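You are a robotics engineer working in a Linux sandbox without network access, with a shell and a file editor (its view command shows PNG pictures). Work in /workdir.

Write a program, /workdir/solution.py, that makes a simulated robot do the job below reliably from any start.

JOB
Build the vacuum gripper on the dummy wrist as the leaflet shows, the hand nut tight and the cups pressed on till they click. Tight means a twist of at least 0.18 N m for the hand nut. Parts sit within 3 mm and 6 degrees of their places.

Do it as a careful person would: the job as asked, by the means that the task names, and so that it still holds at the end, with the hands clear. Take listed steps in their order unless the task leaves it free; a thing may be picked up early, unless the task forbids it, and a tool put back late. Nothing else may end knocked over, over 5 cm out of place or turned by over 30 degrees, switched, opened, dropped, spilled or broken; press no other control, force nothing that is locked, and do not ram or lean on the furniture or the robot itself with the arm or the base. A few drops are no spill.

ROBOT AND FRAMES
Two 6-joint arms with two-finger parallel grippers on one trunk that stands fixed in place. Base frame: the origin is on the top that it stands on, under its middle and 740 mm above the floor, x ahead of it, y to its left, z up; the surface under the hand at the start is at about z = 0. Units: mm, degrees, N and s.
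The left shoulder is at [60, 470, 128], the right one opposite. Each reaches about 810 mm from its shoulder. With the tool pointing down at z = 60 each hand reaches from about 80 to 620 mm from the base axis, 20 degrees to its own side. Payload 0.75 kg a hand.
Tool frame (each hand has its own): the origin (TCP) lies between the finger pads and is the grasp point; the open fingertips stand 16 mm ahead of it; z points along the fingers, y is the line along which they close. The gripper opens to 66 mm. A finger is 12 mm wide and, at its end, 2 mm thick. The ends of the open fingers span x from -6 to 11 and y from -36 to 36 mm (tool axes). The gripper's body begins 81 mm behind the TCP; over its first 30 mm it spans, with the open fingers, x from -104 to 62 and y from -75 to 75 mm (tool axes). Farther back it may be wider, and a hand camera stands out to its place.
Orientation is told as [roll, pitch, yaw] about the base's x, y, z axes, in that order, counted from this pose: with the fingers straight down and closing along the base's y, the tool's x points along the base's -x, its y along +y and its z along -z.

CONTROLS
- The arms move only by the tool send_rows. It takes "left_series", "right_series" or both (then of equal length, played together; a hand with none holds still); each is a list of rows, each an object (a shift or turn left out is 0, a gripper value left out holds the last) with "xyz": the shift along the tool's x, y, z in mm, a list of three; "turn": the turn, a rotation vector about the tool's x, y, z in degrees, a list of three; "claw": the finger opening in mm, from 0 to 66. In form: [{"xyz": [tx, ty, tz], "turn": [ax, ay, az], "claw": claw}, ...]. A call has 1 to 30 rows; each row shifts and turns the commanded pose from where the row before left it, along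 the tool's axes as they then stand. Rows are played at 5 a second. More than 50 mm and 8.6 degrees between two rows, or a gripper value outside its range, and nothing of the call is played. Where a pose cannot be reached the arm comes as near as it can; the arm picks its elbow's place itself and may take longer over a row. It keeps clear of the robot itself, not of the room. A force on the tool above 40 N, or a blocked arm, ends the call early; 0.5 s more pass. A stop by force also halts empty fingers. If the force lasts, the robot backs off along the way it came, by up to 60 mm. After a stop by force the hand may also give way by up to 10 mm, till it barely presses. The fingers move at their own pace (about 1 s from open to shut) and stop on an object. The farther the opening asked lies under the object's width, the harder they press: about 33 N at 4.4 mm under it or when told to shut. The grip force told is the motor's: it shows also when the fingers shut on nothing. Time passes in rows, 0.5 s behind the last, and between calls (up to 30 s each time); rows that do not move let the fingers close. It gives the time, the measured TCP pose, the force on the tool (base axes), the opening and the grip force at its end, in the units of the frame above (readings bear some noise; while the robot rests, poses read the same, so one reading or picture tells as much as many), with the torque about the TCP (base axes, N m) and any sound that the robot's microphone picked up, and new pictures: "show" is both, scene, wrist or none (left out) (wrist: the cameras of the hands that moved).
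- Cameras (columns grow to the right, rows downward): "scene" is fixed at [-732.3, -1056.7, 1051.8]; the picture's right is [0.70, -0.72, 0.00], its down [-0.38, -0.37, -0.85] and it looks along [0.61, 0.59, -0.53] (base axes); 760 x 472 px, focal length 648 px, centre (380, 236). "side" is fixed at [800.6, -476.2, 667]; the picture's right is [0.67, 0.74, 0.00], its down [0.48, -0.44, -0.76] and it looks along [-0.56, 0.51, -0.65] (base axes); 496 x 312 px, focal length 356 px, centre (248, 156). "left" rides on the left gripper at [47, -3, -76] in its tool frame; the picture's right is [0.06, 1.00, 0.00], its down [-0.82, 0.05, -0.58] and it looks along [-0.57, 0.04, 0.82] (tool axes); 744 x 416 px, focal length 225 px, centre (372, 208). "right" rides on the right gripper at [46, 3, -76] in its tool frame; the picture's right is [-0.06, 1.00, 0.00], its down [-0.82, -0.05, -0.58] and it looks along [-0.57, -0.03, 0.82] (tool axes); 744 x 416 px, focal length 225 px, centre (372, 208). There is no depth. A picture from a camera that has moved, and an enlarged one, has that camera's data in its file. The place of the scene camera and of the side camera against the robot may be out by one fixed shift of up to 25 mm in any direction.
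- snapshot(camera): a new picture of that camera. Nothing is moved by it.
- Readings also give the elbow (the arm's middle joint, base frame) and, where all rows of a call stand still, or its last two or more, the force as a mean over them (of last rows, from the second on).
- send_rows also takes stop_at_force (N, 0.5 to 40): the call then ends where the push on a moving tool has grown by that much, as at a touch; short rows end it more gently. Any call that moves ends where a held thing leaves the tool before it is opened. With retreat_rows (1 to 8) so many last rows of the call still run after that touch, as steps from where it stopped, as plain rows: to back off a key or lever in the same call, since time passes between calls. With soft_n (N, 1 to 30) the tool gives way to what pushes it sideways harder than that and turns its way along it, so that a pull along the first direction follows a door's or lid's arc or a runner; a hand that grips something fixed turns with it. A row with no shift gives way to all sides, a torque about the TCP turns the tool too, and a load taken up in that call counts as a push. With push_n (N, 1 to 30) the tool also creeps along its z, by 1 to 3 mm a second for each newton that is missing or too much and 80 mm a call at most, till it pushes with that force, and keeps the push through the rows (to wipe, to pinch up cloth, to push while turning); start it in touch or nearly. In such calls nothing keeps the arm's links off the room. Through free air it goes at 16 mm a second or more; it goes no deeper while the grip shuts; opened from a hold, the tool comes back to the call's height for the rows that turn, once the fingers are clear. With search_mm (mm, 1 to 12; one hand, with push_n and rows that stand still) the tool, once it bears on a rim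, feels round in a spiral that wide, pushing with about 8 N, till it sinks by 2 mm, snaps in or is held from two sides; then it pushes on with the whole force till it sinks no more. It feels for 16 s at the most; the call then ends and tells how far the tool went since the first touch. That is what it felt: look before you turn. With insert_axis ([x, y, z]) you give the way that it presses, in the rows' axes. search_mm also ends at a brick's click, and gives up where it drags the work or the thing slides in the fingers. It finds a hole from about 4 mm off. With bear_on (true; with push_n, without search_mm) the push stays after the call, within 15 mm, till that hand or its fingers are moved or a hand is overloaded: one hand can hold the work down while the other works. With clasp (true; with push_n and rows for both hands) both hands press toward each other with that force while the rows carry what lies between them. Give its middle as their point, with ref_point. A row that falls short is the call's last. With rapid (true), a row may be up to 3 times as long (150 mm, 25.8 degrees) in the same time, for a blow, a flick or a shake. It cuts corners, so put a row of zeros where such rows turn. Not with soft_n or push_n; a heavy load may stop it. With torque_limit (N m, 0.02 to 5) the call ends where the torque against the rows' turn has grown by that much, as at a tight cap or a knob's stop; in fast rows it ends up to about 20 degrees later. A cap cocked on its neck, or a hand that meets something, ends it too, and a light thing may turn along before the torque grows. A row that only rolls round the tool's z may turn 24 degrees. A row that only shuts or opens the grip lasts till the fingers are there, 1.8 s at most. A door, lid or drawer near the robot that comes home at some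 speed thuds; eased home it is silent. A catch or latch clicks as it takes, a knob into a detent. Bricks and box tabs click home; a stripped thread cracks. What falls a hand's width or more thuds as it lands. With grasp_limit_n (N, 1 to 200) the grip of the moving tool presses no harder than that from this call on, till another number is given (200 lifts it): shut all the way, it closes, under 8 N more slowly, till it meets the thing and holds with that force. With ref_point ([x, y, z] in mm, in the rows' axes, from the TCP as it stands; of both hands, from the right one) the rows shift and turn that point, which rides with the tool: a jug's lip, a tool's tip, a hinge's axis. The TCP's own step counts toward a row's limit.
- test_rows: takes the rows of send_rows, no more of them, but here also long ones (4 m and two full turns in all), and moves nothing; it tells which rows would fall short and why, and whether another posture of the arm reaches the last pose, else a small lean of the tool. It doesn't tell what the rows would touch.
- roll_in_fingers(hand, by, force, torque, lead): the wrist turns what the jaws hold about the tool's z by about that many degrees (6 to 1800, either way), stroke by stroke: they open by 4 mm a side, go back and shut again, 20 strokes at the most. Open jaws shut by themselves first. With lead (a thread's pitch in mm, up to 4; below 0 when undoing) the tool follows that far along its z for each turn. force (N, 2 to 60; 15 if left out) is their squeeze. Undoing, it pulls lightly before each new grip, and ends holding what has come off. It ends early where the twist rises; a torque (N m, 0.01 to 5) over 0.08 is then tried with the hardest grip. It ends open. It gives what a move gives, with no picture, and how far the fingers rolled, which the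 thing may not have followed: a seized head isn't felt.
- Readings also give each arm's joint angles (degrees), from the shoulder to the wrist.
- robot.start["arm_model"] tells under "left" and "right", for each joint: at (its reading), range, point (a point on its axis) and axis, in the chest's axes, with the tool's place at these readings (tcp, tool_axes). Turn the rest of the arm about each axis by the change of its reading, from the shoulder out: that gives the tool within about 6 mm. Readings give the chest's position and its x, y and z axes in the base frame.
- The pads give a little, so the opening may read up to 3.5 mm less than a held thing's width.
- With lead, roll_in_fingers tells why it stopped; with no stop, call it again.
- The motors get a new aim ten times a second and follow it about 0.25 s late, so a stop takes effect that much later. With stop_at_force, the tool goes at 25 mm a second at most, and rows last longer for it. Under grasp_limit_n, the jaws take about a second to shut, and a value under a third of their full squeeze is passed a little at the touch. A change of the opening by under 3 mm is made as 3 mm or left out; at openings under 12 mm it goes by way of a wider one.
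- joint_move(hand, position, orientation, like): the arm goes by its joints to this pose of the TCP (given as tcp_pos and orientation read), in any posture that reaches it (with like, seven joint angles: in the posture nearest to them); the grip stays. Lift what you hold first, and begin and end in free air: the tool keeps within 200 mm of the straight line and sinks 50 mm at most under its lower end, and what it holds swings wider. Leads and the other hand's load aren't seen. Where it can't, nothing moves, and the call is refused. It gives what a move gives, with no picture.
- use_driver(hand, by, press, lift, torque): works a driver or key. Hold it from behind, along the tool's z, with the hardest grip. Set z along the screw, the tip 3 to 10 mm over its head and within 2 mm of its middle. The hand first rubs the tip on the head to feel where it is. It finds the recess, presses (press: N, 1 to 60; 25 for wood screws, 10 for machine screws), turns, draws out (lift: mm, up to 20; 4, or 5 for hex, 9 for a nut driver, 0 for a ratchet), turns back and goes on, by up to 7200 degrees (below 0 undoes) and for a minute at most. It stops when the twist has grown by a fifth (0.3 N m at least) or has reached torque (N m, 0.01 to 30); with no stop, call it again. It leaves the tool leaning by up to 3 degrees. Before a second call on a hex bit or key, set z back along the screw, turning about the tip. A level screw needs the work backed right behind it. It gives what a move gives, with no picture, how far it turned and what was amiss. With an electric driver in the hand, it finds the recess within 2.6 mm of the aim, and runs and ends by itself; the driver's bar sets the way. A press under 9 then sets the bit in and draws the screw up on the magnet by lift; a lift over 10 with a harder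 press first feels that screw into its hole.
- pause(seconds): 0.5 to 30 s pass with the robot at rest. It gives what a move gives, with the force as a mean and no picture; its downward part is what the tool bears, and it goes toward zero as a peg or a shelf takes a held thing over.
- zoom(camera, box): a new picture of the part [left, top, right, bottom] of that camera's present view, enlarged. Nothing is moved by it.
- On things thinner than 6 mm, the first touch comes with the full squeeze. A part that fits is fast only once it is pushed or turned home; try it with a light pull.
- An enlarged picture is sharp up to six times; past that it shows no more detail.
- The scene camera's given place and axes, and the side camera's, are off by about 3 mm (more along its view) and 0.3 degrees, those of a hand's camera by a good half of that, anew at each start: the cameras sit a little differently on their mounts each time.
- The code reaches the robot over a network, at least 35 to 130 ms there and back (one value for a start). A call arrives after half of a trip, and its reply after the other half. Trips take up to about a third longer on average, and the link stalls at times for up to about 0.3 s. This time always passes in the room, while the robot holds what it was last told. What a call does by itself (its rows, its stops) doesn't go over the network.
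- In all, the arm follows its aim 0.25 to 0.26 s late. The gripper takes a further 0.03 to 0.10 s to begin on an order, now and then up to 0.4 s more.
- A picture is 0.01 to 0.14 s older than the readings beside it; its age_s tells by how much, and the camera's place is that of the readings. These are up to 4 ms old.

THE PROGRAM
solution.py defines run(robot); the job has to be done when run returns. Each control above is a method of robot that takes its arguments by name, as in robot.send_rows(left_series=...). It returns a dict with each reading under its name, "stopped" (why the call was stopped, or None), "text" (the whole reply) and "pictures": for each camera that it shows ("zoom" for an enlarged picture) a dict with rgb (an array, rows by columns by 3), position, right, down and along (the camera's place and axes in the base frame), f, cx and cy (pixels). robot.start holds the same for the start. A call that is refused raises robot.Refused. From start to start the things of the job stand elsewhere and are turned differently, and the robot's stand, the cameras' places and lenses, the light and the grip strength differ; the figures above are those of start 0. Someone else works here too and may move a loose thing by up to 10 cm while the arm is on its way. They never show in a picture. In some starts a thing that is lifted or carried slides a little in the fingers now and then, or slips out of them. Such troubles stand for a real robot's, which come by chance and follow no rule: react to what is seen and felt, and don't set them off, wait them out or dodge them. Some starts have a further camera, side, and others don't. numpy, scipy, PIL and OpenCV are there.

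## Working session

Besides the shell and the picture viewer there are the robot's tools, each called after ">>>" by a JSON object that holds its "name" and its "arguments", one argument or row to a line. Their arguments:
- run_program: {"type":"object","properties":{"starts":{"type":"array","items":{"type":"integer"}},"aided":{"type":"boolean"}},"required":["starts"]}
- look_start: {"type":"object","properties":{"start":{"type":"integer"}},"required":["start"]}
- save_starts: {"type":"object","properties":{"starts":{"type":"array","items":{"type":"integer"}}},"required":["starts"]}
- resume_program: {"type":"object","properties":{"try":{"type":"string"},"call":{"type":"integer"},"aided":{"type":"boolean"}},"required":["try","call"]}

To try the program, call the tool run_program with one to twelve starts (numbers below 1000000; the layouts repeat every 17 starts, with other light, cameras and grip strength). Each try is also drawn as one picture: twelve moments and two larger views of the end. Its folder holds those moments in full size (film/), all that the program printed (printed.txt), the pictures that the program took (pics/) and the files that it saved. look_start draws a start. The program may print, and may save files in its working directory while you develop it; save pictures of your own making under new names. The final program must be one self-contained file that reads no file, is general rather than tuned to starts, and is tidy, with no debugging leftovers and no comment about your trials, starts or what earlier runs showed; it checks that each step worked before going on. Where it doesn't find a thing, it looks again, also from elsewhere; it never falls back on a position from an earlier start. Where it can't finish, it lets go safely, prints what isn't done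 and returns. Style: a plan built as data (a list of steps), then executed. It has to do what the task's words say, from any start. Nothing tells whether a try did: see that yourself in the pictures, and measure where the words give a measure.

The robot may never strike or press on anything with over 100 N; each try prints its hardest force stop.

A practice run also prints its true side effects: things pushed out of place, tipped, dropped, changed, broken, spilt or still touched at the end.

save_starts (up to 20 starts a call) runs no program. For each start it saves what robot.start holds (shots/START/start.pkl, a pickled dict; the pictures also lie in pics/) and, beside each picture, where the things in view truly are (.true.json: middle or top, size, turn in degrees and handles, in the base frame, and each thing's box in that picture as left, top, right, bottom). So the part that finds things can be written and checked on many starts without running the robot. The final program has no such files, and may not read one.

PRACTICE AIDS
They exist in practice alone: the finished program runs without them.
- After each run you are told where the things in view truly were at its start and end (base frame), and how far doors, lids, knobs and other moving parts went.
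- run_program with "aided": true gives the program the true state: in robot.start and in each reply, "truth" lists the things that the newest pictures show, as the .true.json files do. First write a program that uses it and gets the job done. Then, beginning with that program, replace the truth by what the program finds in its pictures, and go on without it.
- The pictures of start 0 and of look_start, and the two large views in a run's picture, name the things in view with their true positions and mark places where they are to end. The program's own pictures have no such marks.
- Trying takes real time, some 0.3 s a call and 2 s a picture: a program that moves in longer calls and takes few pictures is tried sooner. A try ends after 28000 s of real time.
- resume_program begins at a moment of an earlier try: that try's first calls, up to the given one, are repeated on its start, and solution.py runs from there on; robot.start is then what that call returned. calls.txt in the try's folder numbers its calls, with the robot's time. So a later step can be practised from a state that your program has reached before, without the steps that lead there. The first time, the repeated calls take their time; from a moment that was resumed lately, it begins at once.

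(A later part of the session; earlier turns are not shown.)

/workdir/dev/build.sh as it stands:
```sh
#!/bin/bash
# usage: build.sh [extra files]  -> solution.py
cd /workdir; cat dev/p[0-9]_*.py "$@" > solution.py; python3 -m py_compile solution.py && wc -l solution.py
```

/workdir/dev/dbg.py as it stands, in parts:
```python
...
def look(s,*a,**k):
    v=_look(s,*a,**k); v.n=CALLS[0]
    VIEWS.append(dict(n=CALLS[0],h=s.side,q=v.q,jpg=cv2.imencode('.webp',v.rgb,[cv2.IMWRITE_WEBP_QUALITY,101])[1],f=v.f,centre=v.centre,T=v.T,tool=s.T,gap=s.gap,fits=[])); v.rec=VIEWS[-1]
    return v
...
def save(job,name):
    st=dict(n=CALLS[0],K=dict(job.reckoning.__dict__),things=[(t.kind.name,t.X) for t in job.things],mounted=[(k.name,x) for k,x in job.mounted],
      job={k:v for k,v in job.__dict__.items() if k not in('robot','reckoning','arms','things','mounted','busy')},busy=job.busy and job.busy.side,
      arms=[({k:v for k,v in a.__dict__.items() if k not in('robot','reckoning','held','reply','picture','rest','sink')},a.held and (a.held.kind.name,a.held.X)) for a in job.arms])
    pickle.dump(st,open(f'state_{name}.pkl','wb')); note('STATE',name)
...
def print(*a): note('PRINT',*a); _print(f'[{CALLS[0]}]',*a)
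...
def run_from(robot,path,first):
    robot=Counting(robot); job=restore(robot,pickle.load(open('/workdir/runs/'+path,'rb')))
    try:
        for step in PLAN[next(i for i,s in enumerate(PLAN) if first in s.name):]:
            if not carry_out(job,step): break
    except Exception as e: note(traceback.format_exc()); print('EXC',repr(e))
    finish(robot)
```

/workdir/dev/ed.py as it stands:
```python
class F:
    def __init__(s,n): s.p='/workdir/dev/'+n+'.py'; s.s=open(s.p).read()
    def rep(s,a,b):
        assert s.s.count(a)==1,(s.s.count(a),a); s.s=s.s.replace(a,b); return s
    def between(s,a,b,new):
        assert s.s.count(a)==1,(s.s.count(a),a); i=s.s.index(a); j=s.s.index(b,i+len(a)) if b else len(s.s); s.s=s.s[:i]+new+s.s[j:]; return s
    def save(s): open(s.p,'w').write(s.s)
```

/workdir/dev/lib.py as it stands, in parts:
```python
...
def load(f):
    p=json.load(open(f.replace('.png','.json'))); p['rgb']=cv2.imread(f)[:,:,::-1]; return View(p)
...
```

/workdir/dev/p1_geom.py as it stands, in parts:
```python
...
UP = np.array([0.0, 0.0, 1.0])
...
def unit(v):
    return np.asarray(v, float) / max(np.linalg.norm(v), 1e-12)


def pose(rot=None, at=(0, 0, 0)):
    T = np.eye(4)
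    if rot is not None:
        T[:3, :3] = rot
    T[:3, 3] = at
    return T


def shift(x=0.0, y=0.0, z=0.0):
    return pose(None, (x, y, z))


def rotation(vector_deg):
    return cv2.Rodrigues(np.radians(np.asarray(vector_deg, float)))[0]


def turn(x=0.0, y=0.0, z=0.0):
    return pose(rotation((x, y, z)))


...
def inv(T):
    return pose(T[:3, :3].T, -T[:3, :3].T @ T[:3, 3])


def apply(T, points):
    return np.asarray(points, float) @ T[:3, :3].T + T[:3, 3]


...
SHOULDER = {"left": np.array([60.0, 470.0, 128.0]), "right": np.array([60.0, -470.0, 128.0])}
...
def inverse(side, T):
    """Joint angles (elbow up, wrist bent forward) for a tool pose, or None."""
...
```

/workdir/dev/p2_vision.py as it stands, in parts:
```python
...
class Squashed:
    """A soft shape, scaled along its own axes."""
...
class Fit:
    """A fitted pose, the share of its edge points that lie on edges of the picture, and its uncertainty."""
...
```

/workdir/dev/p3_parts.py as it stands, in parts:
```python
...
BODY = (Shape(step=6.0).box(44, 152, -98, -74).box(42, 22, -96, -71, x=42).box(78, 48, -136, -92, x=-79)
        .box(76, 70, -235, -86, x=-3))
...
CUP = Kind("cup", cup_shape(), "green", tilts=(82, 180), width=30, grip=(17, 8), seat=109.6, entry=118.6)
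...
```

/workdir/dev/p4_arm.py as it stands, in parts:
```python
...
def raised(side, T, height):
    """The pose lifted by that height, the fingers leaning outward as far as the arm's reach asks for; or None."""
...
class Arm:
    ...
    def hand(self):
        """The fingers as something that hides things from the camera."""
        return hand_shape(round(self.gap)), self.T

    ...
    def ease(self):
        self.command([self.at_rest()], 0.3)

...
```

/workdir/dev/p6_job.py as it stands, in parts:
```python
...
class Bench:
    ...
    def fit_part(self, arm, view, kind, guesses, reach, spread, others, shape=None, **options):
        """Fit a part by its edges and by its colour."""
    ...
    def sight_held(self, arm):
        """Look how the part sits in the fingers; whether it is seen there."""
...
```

```bash
cd /workdir; cat > dev/z3.py <<'E'
from dev.st import *
import re
D=pickle.load(open('runs/031_start218/probe.pkl','rb')); S=[]
for side,T,q,pole,txt in D:
    bad='fall short' in txt
    if pole or bad and not('7 (' in txt or ': row 7' in txt): continue
    if bad and 'body' not in txt: continue
    S.append((side,T,q,bad,float(re.findall(r'short by ([\d.]+)',txt)[-1]) if bad else 0))
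n0=len(S)
for r,lean,h,q,T,txt in pickle.load(open('runs/037_start231/probe.pkl','rb')):
    bad='fall short' in txt; S.append(('right',T,q,bad,float(re.findall(r'short by ([\d.]+)',txt)[-1]) if bad else 0))
bad=np.array([s[3] for s in S]); print(len(S),bad.sum(),n0)
def dist(pts,z0,z1):
    out=[]
    for side,T,*_ in S:
        P=apply(T,pts)-SHOULDER[side]*(1,1,0); out.append(np.hypot(np.hypot(P[:,0],P[:,1]),P[:,2]-np.clip(P[:,2],z0,z1)))
    return np.array(out)
def errs(d):
    o=np.argsort(d); e=np.cumsum(~bad[o])+(bad.sum()-np.cumsum(bad[o])); k=e.argmin(); return e[k],d[o][k].round(1)
cands={'axis':np.array([(0,0,z) for z in range(-200,16,5)]),'body':BODY.cloud}
for zz in (15,0,-20,-40,-60,-80,-100,-120,-150,-200): cands['p%d'%zz]=np.array([(0,0,zz)])
for k,p in cands.items():
    print(k,[ (z1,)+errs(dist(p,0,z1).min(1)) for z1 in (50,80,110,150)])
# greedy union of spheres
grid=np.array([(x,y,z) for x in range(-120,61,20) for y in (-60,-30,0,30,60) for z in range(-160,21,10)],float)
left=bad.copy()
DD={(a,b):dist(grid,a,b) for a,b in ((0,50),(50,50),(50,80),(0,80),(0,110),(110,110),(110,150),(0,150))}
for it in range(6):
    best=None
    for key,d in DD.items():
        R=d[~bad].min(0); gain=((d<R)&left[:,None]).sum(0); k=gain.argmax()
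        if best is None or gain[k]>best[0]: best=gain[k],key,grid[k],R[k],d[:,k]<R[k]
    print(best[:4]); left&=~best[4]
print(left.sum())
E
dev/py dev/z3.py
```

```text
696 258 600
axis [(50, np.int64(130), np.float64(151.5)), (80, np.int64(147), np.float64(119.0)), (110, np.int64(149), np.float64(119.0)), (150, np.int64(170), np.float64(119.0))]
body [(50, np.int64(76), np.float64(110.0)), (80, np.int64(68), np.float64(99.6)), (110, np.int64(84), np.float64(87.7)), (150, np.int64(106), np.float64(87.1))]
p15 [(50, np.int64(137), np.float64(151.6)), (80, np.int64(152), np.float64(120.6)), (110, np.int64(159), np.float64(119.0)), (150, np.int64(181), np.float64(119.6))]
p0 [(50, np.int64(120), np.float64(133.8)), (80, np.int64(134), np.float64(124.2)), (110, np.int64(145), np.float64(122.0)), (150, np.int64(169), np.float64(121.5))]
p-20 [(50, np.int64(96), np.float64(149.3)), (80, np.int64(113), np.float64(139.5)), (110, np.int64(127), np.float64(131.7)), (150, np.int64(146), np.float64(130.1))]
p-40 [(50, np.int64(76), np.float64(160.7)), (80, np.int64(91), np.float64(152.6)), (110, np.int64(111), np.float64(143.1)), (150, np.int64(138), np.float64(140.6))]
p-60 [(50, np.int64(68), np.float64(167.8)), (80, np.int64(75), np.float64(159.6)), (110, np.int64(89), np.float64(158.8)), (150, np.int64(121), np.float64(157.9))]
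p-80 [(50, np.int64(65), np.float64(174.8)), (80, np.int64(72), np.float64(161.7)), (110, np.int64(80), np.float64(161.5)), (150, np.int64(105), np.float64(158.3))]
p-100 [(50, np.int64(60), np.float64(189.6)), (80, np.int64(68), np.float64(169.1)), (110, np.int64(78), np.float64(166.1)), (150, np.int64(91), np.float64(160.7))]
p-120 [(50, np.int64(64), np.float64(197.7)), (80, np.int64(63), np.float64(179.5)), (110, np.int64(75), np.float64(167.8)), (150, np.int64(90), np.float64(163.0))]
p-150 [(50, np.int64(72), np.float64(216.5)), (80, np.int64(66), np.float64(194.5)), (110, np.int64(69), np.float64(180.8)), (150, np.int64(87), np.float64(174.6))]
p-200 [(50, np.int64(88), np.float64(245.4)), (80, np.int64(84), np.float64(225.2)), (110, np.int64(83), np.float64(211.8)), (150, np.int64(86), np.float64(185.6))]
(np.int64(176), (0, 50), array([  0.,   0., -90.]), np.float64(166.9233807158815))
(np.int64(22), (0, 110), array([   0.,  -60., -120.]), np.float64(129.5064374340119))
(np.int64(11), (0, 50), array([  0.,  30., -80.]), np.float64(154.40625160652897))
(np.int64(10), (50, 50), array([60.,  0., 20.]), np.float64(60.799461969643104))
(np.int64(5), (0, 50), array([  0.,  30., -10.]), np.float64(102.50648942170807))
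(np.int64(3), (0, 50), array([-120.,  -30., -160.]), np.float64(124.01150771928913))
31
```

```bash
cd /workdir; cat > dev/e51.py <<'E'
import sys; sys.path.insert(0,'/workdir/dev')
from ed import F
f=F('p4_arm')
f.between("def raised(","        q = inverse(side, lifted)",'''def raised(side, T, height):
    """The pose lifted by that height, clear of the arm's foot and leaning as far as the reach asks for; or None."""
    out = (T[:3, 3] - SHOULDER[side]) * (1, 1, 0)
    at = T[:3, 3] + height * UP + unit(out) * np.clip(140 - np.linalg.norm(out), 0, 0.8 * abs(height))
    for lean in range(0, 46, 3):
        lifted = pose(rotation(unit(np.cross(out, UP)) * lean) @ T[:3, :3], at)
''')
f.save()
f=F('p7_job')
f.rep('''        arm.held, arm.in_hand = thing, inv(arm.T) @ thing.X
''','''        if arm.force[2] > 7:
            arm.ease()
        arm.held, arm.in_hand = thing, inv(arm.T) @ thing.X
''')
f.save()
f=F('dbg')
f.rep("if l and not l.startswith(('left','right','chest','time','truth','picture'))]","if l and not l.startswith(('left','right','chest','time','truth','picture','stops so far'))]")
f.rep("('left','right','chest','time','truth','picture','text','stopped'))","('left','right','chest','time','truth','picture','text','stopped','stops so far'))")
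f.save()
E
python3 dev/e51.py; cat > dev/t_res.py <<'E'
def run(robot): run_from(robot,'035_start231/state_cup-87.pkl','cup at -87')
E
dev/build.sh dev/dbg.py dev/t_res.py
```

```text
1893 solution.py
```

>>> {"name": "resume_program", "arguments": {
  "try": "035_start231",
  "call": 488
}}

```text
start 231: the program ran to its end; ended at 817 s after 46 calls; force stops 0; side effects: none; picture: runs/038_start231/film.png
truly, at the start (base frame, mm): wrist adapter middle [73.0, 321.0, 8.0], turned -12.0 degrees; vacuum manifold middle [361.0, 285.0, 11.0], turned -91.0 degrees; cup stem middle [224.0, 123.0, 26.0], turned -7.0 degrees; cup stem middle [254.0, -125.0, 26.0], turned 72.0 degrees; cup stem middle [389.0, -336.0, 26.0], turned -28.0 degrees; cup stem middle [61.0, -315.0, 26.0], turned -175.0 degrees; clamp strip middle [258.0, 307.0, 18.0], turned -89.0 degrees; hand nut middle [186.0, -40.0, 9.0], turned -109.0 degrees; suction cup middle [275.0, 104.0, 12.0], turned 10.0 degrees; suction cup middle [389.0, -224.0, 12.0], turned -56.0 degrees; suction cup middle [185.0, -215.0, 12.0], turned -130.0 degrees; suction cup middle [179.0, -441.0, 12.0], turned -36.0 degrees; strip rest middle [258.0, 307.0, 7.0], turned -89.0 degrees; leaflet middle [554.0, 17.0, 133.0], turned -85.0 degrees; stem holder middle [305.0, -255.0, 9.0], turned -90.0 degrees
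truly, at the end (base frame, mm): wrist adapter middle [255.0, -20.0, 50.0], turned -90.0 degrees; vacuum manifold middle [255.0, -20.0, 69.0], turned -91.0 degrees; cup stem middle [256.0, 67.0, 93.0], turned -15.0 degrees; cup stem middle [255.0, 27.0, 93.0], turned 87.0 degrees; cup stem middle [254.0, -67.0, 93.0], turned 20.0 degrees; cup stem middle [254.0, -107.0, 93.0], turned 166.0 degrees; clamp strip middle [255.0, -21.0, 88.0], turned -91.0 degrees; hand nut middle [255.0, -20.0, 101.0], turned 72.0 degrees; suction cup middle [256.0, 67.0, 122.0], turned 9.0 degrees; suction cup middle [255.0, 27.0, 122.0], turned 4.0 degrees; suction cup middle [254.0, -67.0, 122.0], turned -158.0 degrees; suction cup middle [254.0, -107.0, 122.0], turned 9.0 degrees; strip rest middle [259.0, 307.0, 7.0], turned -89.0 degrees; stem holder middle [305.0, -255.0, 9.0], turned -90.0 degrees
```

```bash
cd /workdir; W=220 dev/lg 038 'TAKE' 40; echo; W=200 dev/lg 035_start221 'STATE stem+47' 40; W=200 dev/lg 035_start225 'STATE cup-47' 24
```

```text
[488] TAKE cup right slant 36 36 cost 11.6 room 1.5 (173.1 -447.4 -1.1 | -0.2 tilt 0.2) q [ 13. 1. 143. -1. 71. -1.] [ 32. 10. 129. 10. 75. 11.]
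[491] fit cup score 0.78 n 86 (175.3 -443.0 -0.9 | -0.1 tilt 0.7) moved [2.2 4.5 0.2 0.7 0.5 0.2]
[494] settled in 0 off [ 0.12 -0.45 -0.46 -0.18 0.02 -0.1 ] F [0.3 0.9 1.5] gap 44.4
[496] gap 16.8
[498] fit cup score 0.29 n 42 (200.6 -343.8 30.7 | 15.2 tilt 2.3) moved [ 0.8 -4.9 1.2 -2.4 0.2 0.3]
[498] fit cup score 0.29 n 41 (198.9 -336.7 30.8 | 14.7 tilt 1.1) moved [ 1. 2.4 1.3 1. 0.2 -0.2]
[498] fit cup score 0.34 n 43 (200.0 -342.3 30.1 | 15.1 tilt 1.2) moved [ 0.6 -3.3 0.6 -1.4 0.2 0.2]
[498] fit cup score 0.36 n 43 (199.9 -341.2 28.4 | 14.8 tilt 1.8) moved [ 0.8 -2.1 -1.2 -1.7 -0.8 -0. ]
[498] fit cup score 0.53 n 44 (199.0 -341.0 27.4 | 14.7 tilt 2.3) moved [ 0. -1.7 -2.2 -2.2 1. -0.2]
[498] fit cup score 0.76 n 47 (198.3 -340.2 27.6 | 13.3 tilt 2.5) moved [-0.5 -0.8 -1.9 -0.1 2.6 -1.5]
[498] fit cup score 0.80 n 64 (203.1 -338.9 32.3 | 14.0 tilt 9.0) moved [ 4.5 -0.8 2.7 -0.2 -8.9 -0.9]
[498] fit cup score 0.49 n 60 (200.8 -340.1 30.0 | 14.7 tilt 3.0) moved [ 1.9 -1.3 0.4 -0.7 -2.9 -0.2]
[500] settled in 0 off [-0.48 0.54 4.72 -0.04 -0.27 -0.08] F [0.2 0. 1.8] gap 16.8
[502] lowered 3(0.1,0.6) 2(-0.2,0.5) F [-4.5 -1.4 15.9] tilt 0.1
[506] fit cup score 0.84 n 79 (197.3 -340.0 0.6 | -0.3 tilt 0.6) moved [-2.5 -0.5 0.6 0.2 0.6 -0.1]
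[506] TAKE cup right slant 0 0 cost 0.3 room 12.8 (197.7 -340.2 0.0 | -0.3 tilt 0.0) q [ 43. -16. 150. 0. 46. -1.] [ 62. 12. 93. 0. 75. -27.]
[509] fit cup score 0.87 n 103 (198.8 -339.9 -0.7 | -0.9 tilt 0.2) moved [ 1.1 0.4 -0.7 -0.2 -0. -0.6]
[512] settled in 0 off [ 0.01 -0.03 0.06 -0.17 0.16 -0.39] F [-0.2 0.4 1.8] gap 43.8
[514] gap 16.8
[516] fit cup score 0.56 n 47 (253.4 -107.8 136.2 | 89.9 tilt 1.2) moved [ 3. 0.4 0.3 1. -0.7 0.4]
[516] fit cup score 0.64 n 48 (253.6 -108.0 136.4 | 89.9 tilt 1.0) moved [ 2.8 0.3 0.5 0.9 -0.5 0.4]
[516] fit cup score 0.72 n 53 (253.9 -108.7 137.1 | 89.0 tilt 0.2) moved [ 2.1 -0.1 1.1 0. 0.1 -0.4]
[516] fit cup score 0.76 n 58 (254.1 -109.1 137.7 | 88.6 tilt 0.6) moved [ 1.7 -0.3 1.8 -0.4 0.4 -0.9]
[516] fit cup score 0.68 n 64 (253.8 -109.7 138.6 | 89.0 tilt 0.6) moved [ 1.1 0. 2.6 0.1 0.7 -0.4]
[516] fit cup score 0.47 n 72 (254.9 -109.4 138.3 | 88.5 tilt 1.9) moved [ 1.4 -1. 2.4 -1.7 0.3 -1. ]
[516] fit cup score 0.43 n 83 (254.7 -109.2 138.1 | 88.9 tilt 1.0) moved [ 1.6 -0.9 2.1 -0.7 0.1 -0.6]
[516] fit cup score 0.36 n 90 (255.8 -108.8 137.3 | 88.9 tilt 1.4) moved [ 2. -2. 1.3 -1.2 0.3 -0.6]
[517] fit build score 0.77 n 292 (255.8 -21.6 1.9 | 89.2 tilt 0.5) moved [ 1.5 -1. 1.9 -0.4 -0.3 0. ]
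[521] settled in 0 off [-0.2 0.07 12.44 0.15 0.15 -0.06] F [0.5 0.1 1.8] gap 25.6
[526] lowered 8(-0.1,0.6) 5(0.4,0.4) 1(0.6,0.8) 1(0.8,1.1) 1(1.0,1.8) F [-1.3 -2.7 16.3] tilt 0.8
[527] {} t 807.1 heard: snap
[527] bear 12 off [-0.3 -1.05 -1.14 -0.16 -0.03 -0.25] F [-1.2 -2.1 16.3] gap 25.2
[532] fit cup score 0.86 n 102 (253.2 -110.3 110.7 | 89.1 tilt 0.5) moved [-0.3 0.2 1.1 0.1 0.5 -0. ]
[532] STATE clear_the_hands

[171] STATE stem+47
[171] TAKE stem right slant 0 0 cost 0.0 room 30.0 (416.7 -262.2 -1.8 | -0.0 tilt 0.2) q [ 30. 20. 101. 0. 59. 0.] [ 70. 20. 100. 0. 60. -5.]
[175] fit stem score 0.84 n 191 (415.0 -261.4 1.0 | 0.0 tilt 0.4) moved [-1.7 0.7 2.9 0.1 -0.1 0.1]
[178] settled in 0 off [ 0.25 -0.31 -1.19 0.2 0.08 0.06] F [0.2 0.5 1.5] gap 24.1
[180] gap 8.6
[182] fit stem score 0.77 n 106 (201.0 -78.7 30.9 | 75.0 tilt 0.7) moved [ 0.4 -0.8 0.4 -0. -0.1 -0.3]
[184] settled in 0 off [ 0.36 -0.11 5.1 -0.05 -0.11 -0.17] F [0.2 1.1 2. ] gap 8.6
[186] lowered 1(0.2,-0.3) -1(0.4,0.4) F [ 0.8 -0.9 8.7] tilt 0.1
[190] fit stem score 0.85 n 191 (199.3 -80.2 0.3 | 0.0 tilt 0.1) moved [-1.1 -0.6 0.3 -0. -0.1 0.1]
[190] TAKE stem left slant 0 0 cost 1.1 room 28.2 (198.8 -79.9 0.1 | 0.0 tilt 0.0) q [-76. 51. 45. 0. 84. -1.] [-59. 23. 81. 0. 76. 1.]
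[194] fit stem score 0.79 n 191 (199.7 -77.8 -0.9 | 0.1 tilt 0.2) moved [ 0.9 2.1 -1. -0.1 -0.2 0.1]
[197] settled in 0 off [ 0.44 0.39 -0.65 0.05 -0.01 0.03] F [-1.5 5.6 -0.5] gap 23.6
[199] gap 8.6
[201] fit stem score 0.45 n 144 (297.6 79.5 93.1 | -60.1 tilt 1.6) moved [-4.5 -0.6 -5. -1.2 1.2 -0.2]
[202] fit stem score 0.57 n 116 (301.4 75.9 90.8 | -59.7 tilt 5.3) moved [-37.8 0.8 24.8 0.2 74.8 0.1]
[202] PRINT fit the stem at +47 mm: the stem has shifted in the fingers
[205] fit stem score 0.48 n 129 (301.2 76.6 117.5 | -59.7 tilt 0.2) moved [-2.7 0.9 -4.2 0.1 0. 0.2]
[206] fit stem score 0.67 n 123 (301.9 74.8 114.5 | -59.7 tilt 3.2) moved [-38.8 0.7 26. 0. 77. 0.2]
[209] fit stem score 0.81 n 137 (197.8 -77.6 20.7 | 149.7 tilt 2.9) moved [ 0.7 0.1 -6. 0.2 3.1 -0. ]
[211] settled in 0 off [-0.62 1.84 3.59 0.61 0.17 0.01] F [-1.2 7.1 -0.1] gap 8.6
[214] lowered 1(1.9,-0.4) -0(2.0,-0.7) -0(2.8,-3.2) F [ 1.8 -1.4 11.8] tilt 1.0
[218] fit stem score 0.84 n 192 (200.9 -80.7 0.3 | -0.1 tilt 0.5) moved [-2.3 3.4 0.3 0.3 0.3 -0.1]
[218] TAKE stem left slant 0 0 cost 1.6 room 28.6 (202.0 -81.9 0.5 | -0.1 tilt 0.0) q [-76. 52. 43. 0. 85. 29.] [-59. 23. 81. 0. 76. 1.]
[222] fit stem score 0.78 n 189 (202.3 -82.2 0.8 | -0.1 tilt 0.3) moved [ 0.3 -0.2 0.3 -0.3 -0. 0. ]
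[225] settled in 0 off [-0.12 0.42 0.01 0.09 -0.1 -0.04] F [0. 0.9 2.4] gap 23.6
[227] gap 8.6
[229] fit stem score 0.82 n 97 (300.8 74.1 102.5 | -59.7 tilt 0.4) moved [ 1. -0.1 3.5 -0.3 -0.4 0. ]
[230] fit build score 0.90 n 340 (300.8 29.0 -0.1 | 89.8 tilt 0.6) moved [ 0.5 -0.7 -0.1 -0.4 -0.3 -0.1]
[235] settled in 1 off [-0. -0.62 12.6 -0.31 -0.09 0.11] F [0.5 0. 1.3] gap 8.6
[237] lowered 11(0.2,-1.1) 10(1.1,-2.1) F [ 1.4 0.1 13.2] tilt 0.8
[238] {'push_n': 9, 'search_mm': 3} t 366.5 went: [1.2, 2.4, -16.0] / it sank and bears again, or is held from two sides [cmd=meas]
[239] pressed [ 1.1 2.8 -15.9] at (302.3 76.2 62.7 | -61.7 tilt 0.4) F [-2.2 2.7 -0.3] gap 8.6 rest [-0.1 -0.6 2.1] [-1.9 4.9 -1.5]
[243] fit stem score 0.75 n 189 (301.5 75.9 69.6 | 90.1 tilt 0.6) moved [ 0.5 -1.2 1. 0.4 -0.4 0.1]
[243] STATE stem-47
[243] TAKE stem right slant 0 0 cost 0.2 room 65.3 (415.9 -363.3 -2.4 | 0.1 tilt 0.2) q [ 17. 13. 111. 0. 55. 2.] [62. 34. 63. 0. 83. 2.]
[247] fit stem score 0.80 n 190 (412.9 -361.6 0.7 | 0.3 tilt 0.2) moved [-3. 1.7 3. 0.2 0.2 0.2]
[250] settled in 0 off [ 0.32 0.07 -0.46 0.1 -0.08 -0.12] F [0.7 0. 1.9] gap 23.6
[252] gap 8.6
[254] fit stem score 0.78 n 116 (296.9 -18.0 92.9 | 59.9 tilt 0.5) moved [-0. -0.3 -1.1 0.1 -0. -0.1]
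[255] fit build score 0.92 n 230 (299.7 26.6 -1.5 | 88.7 tilt 0.4) moved [-1.8 0.4 -1.5 0.2 0.3 -1.2]
[453] STATE cup-47
[453] TAKE cup right slant 0 0 cost 3.5 room 6.6 (232.6 -430.3 -1.4 | 0.0 tilt 0.3) q [ 14. -18. 152. -0. 46. -31.] [55. 16. 86. 0. 78. -5.]
[456] fit cup score 0.87 n 101 (234.2 -440.6 0.3 | -2.0 tilt 3.7) moved [ 1.5 -10.3 1.7 -3.5 -0.1 -2. ]
[456] PRINT fit the cup at -47 mm: the cup is no longer where it was
[457] TAKE cup right slant 4 0 cost 5.1 room 5.2 (234.2 -440.6 0.3 | -2.0 tilt 3.7) q [ 14. -18. 151. -5. 47. 34.] [55. 16. 86. 0. 78. -5.]
[460] fit cup score 0.00 n 87 (250.6 -431.3 3.6 | -0.3 tilt 4.9) moved [16.1 9.6 4. 3.2 -5. 1.5]
[463] fit cup score 0.85 n 109 (240.5 -527.5 -1.5 | -0.1 tilt 0.2) moved [-3.1 0.8 -1.5 0.1 0.2 -0.1]
[463] fit cup score 0.22 n 173 (260.4 -539.9 11.9 | 150.0 tilt 83.0) moved [ 3.7 -11.9 28.8 -147. 0.7 19.4]
[463] fit cup score 0.29 n 172 (243.9 -529.9 29.5 | -180.0 tilt 178.6) moved [-0.3 -1.6 -5.5 0.6 -1.2 -0. ]
[463] PRINT fit the cup at -47 mm: the cup is no longer where it was
[464] TAKE cup right slant 0 0 cost 0.1 room 13.1 (240.5 -527.5 -1.5 | -0.1 tilt 0.2) q [-18. -15. 150. 0. 46. -3.] [55. 16. 86. 0. 78. -5.]
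[467] fit cup score 0.86 n 100 (240.6 -527.0 -0.6 | -0.1 tilt 0.3) moved [ 0.1 0.5 0.9 0.2 -0.1 0.1]
[470] settled in 0 off [-1.03 -0.12 -0.66 -0.09 -0.13 -0.16] F [-0.2 0.9 2.7] gap 44.2
[472] gap 17.2
[474] fit cup score 0.54 n 48 (305.3 -113.1 136.2 | 60.0 tilt 0.6) moved [ 0.5 -0.3 0.4 0.4 -0.1 -0. ]
[474] fit cup score 0.58 n 54 (306.8 -113.6 136.3 | 59.1 tilt 2.4) moved [ 0.7 -1.9 0.5 -2.3 -0.8 -0.9]
[474] fit cup score 0.71 n 58 (305.7 -113.5 136.6 | 60.6 tilt 0.7) moved [ 0.3 -0.9 0.8 0.5 -0.3 0.7]
[474] fit cup score 0.81 n 62 (305.3 -113.9 137.1 | 63.4 tilt 0.4) moved [-0.3 -0.7 1.4 0.2 0.3 3.4]
[474] fit cup score 0.66 n 70 (305.2 -114.3 137.7 | 60.7 tilt 0.9) moved [-0.7 -0.8 1.9 -0.6 0.8 0.7]
[474] fit cup score 0.52 n 77 (304.4 -113.2 137.3 | 60.7 tilt 1.1) moved [-0.2 0.4 1.5 1. 0.1 0.7]
[474] fit cup score 0.37 n 93 (304.3 -112.9 136.9 | 59.8 tilt 0.4) moved [ 0.1 0.6 1.1 0.3 0.1 -0.1]
[474] fit cup score 0.39 n 91 (303.5 -112.4 136.5 | 60.3 tilt 1.1) moved [0.1 1.6 0.7 0.8 0.8 0.3]
[475] fit build score 0.80 n 467 (306.2 -67.5 0.7 | 89.7 tilt 0.2) moved [-0.4 0.1 0.7 0.2 0.1 -0.2]
[479] settled in 0 off [-0.17 0.09 13.45 0.01 0.01 0. ] F [0.7 1.5 2.5] gap 26.0
```

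```bash
cd /workdir; cat > dev/e52.py <<'E'
import sys; sys.path.insert(0,'/workdir/dev')
from ed import F
f=F('p6_job')
f.between("    def sight_held(self, arm):","            if best.score > 0.7:",'''    def sight_held(self, arm):
        """Look how the part sits in the fingers: as it was taken, slid down or swung; whether it is seen there."""
        kind, X = arm.held.kind, arm.T @ arm.in_hand
        if kind.round:
            X = X @ turn(z=math.degrees(math.atan2(arm.in_hand[1, 1], arm.in_hand[1, 0])) - 90)
        shapes = [Squashed(kind.shape, (1, y, 1)) for y in np.arange(1.0, 0.55, -0.06)] if kind is CUP else [kind.shape]
        slid = [shift(z=-down) @ X for down in (4, 8, 12)]
        swung = [X @ shift(z=kind.grip_z) @ turn(y=a) @ shift(z=-kind.grip_z) for a in range(-80, 81, 8)]
        spread, best = (3, 2, 3, 1.5, 4, 1.5), Fit(None)
        for guesses, reach, keep in (([X], 6, 3), (slid, 8, 5), (swung, 18, 6)):
            view = arm.look(apply(guesses[len(guesses) // 2], kind.shape.cloud), reach + 1)
            for shape in shapes:
                fit = self.fit_part(arm, view, kind, guesses, reach, spread, [arm.hand()], shape, keep=keep)
                best = max(best, fit, key=lambda f: f.score)
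''')
f.save()
E
python3 dev/e52.py; dev/build.sh dev/dbg.py; sed -n '/def sight_held/,/def sight_seated/p' dev/p6_job.py
```

```text
1893 solution.py
    def sight_held(self, arm):
        """Look how the part sits in the fingers: as it was taken, slid down or swung; whether it is seen there."""
        kind, X = arm.held.kind, arm.T @ arm.in_hand
        if kind.round:
            X = X @ turn(z=math.degrees(math.atan2(arm.in_hand[1, 1], arm.in_hand[1, 0])) - 90)
        shapes = [Squashed(kind.shape, (1, y, 1)) for y in np.arange(1.0, 0.55, -0.06)] if kind is CUP else [kind.shape]
        slid = [shift(z=-down) @ X for down in (4, 8, 12)]
        swung = [X @ shift(z=kind.grip_z) @ turn(y=a) @ shift(z=-kind.grip_z) for a in range(-80, 81, 8)]
        spread, best = (3, 2, 3, 1.5, 4, 1.5), Fit(None)
        for guesses, reach, keep in (([X], 6, 3), (slid, 8, 5), (swung, 18, 6)):
            view = arm.look(apply(guesses[len(guesses) // 2], kind.shape.cloud), reach + 1)
            for shape in shapes:
                fit = self.fit_part(arm, view, kind, guesses, reach, spread, [arm.hand()], shape, keep=keep)
                best = max(best, fit, key=lambda f: f.score)
            if best.score > 0.7:
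                break
        if best.score > GOOD_FIT:
            arm.in_hand = inv(arm.T) @ best.X
        return best.score > GOOD_FIT

    def sight_seated(self, arm, kind, x):
```

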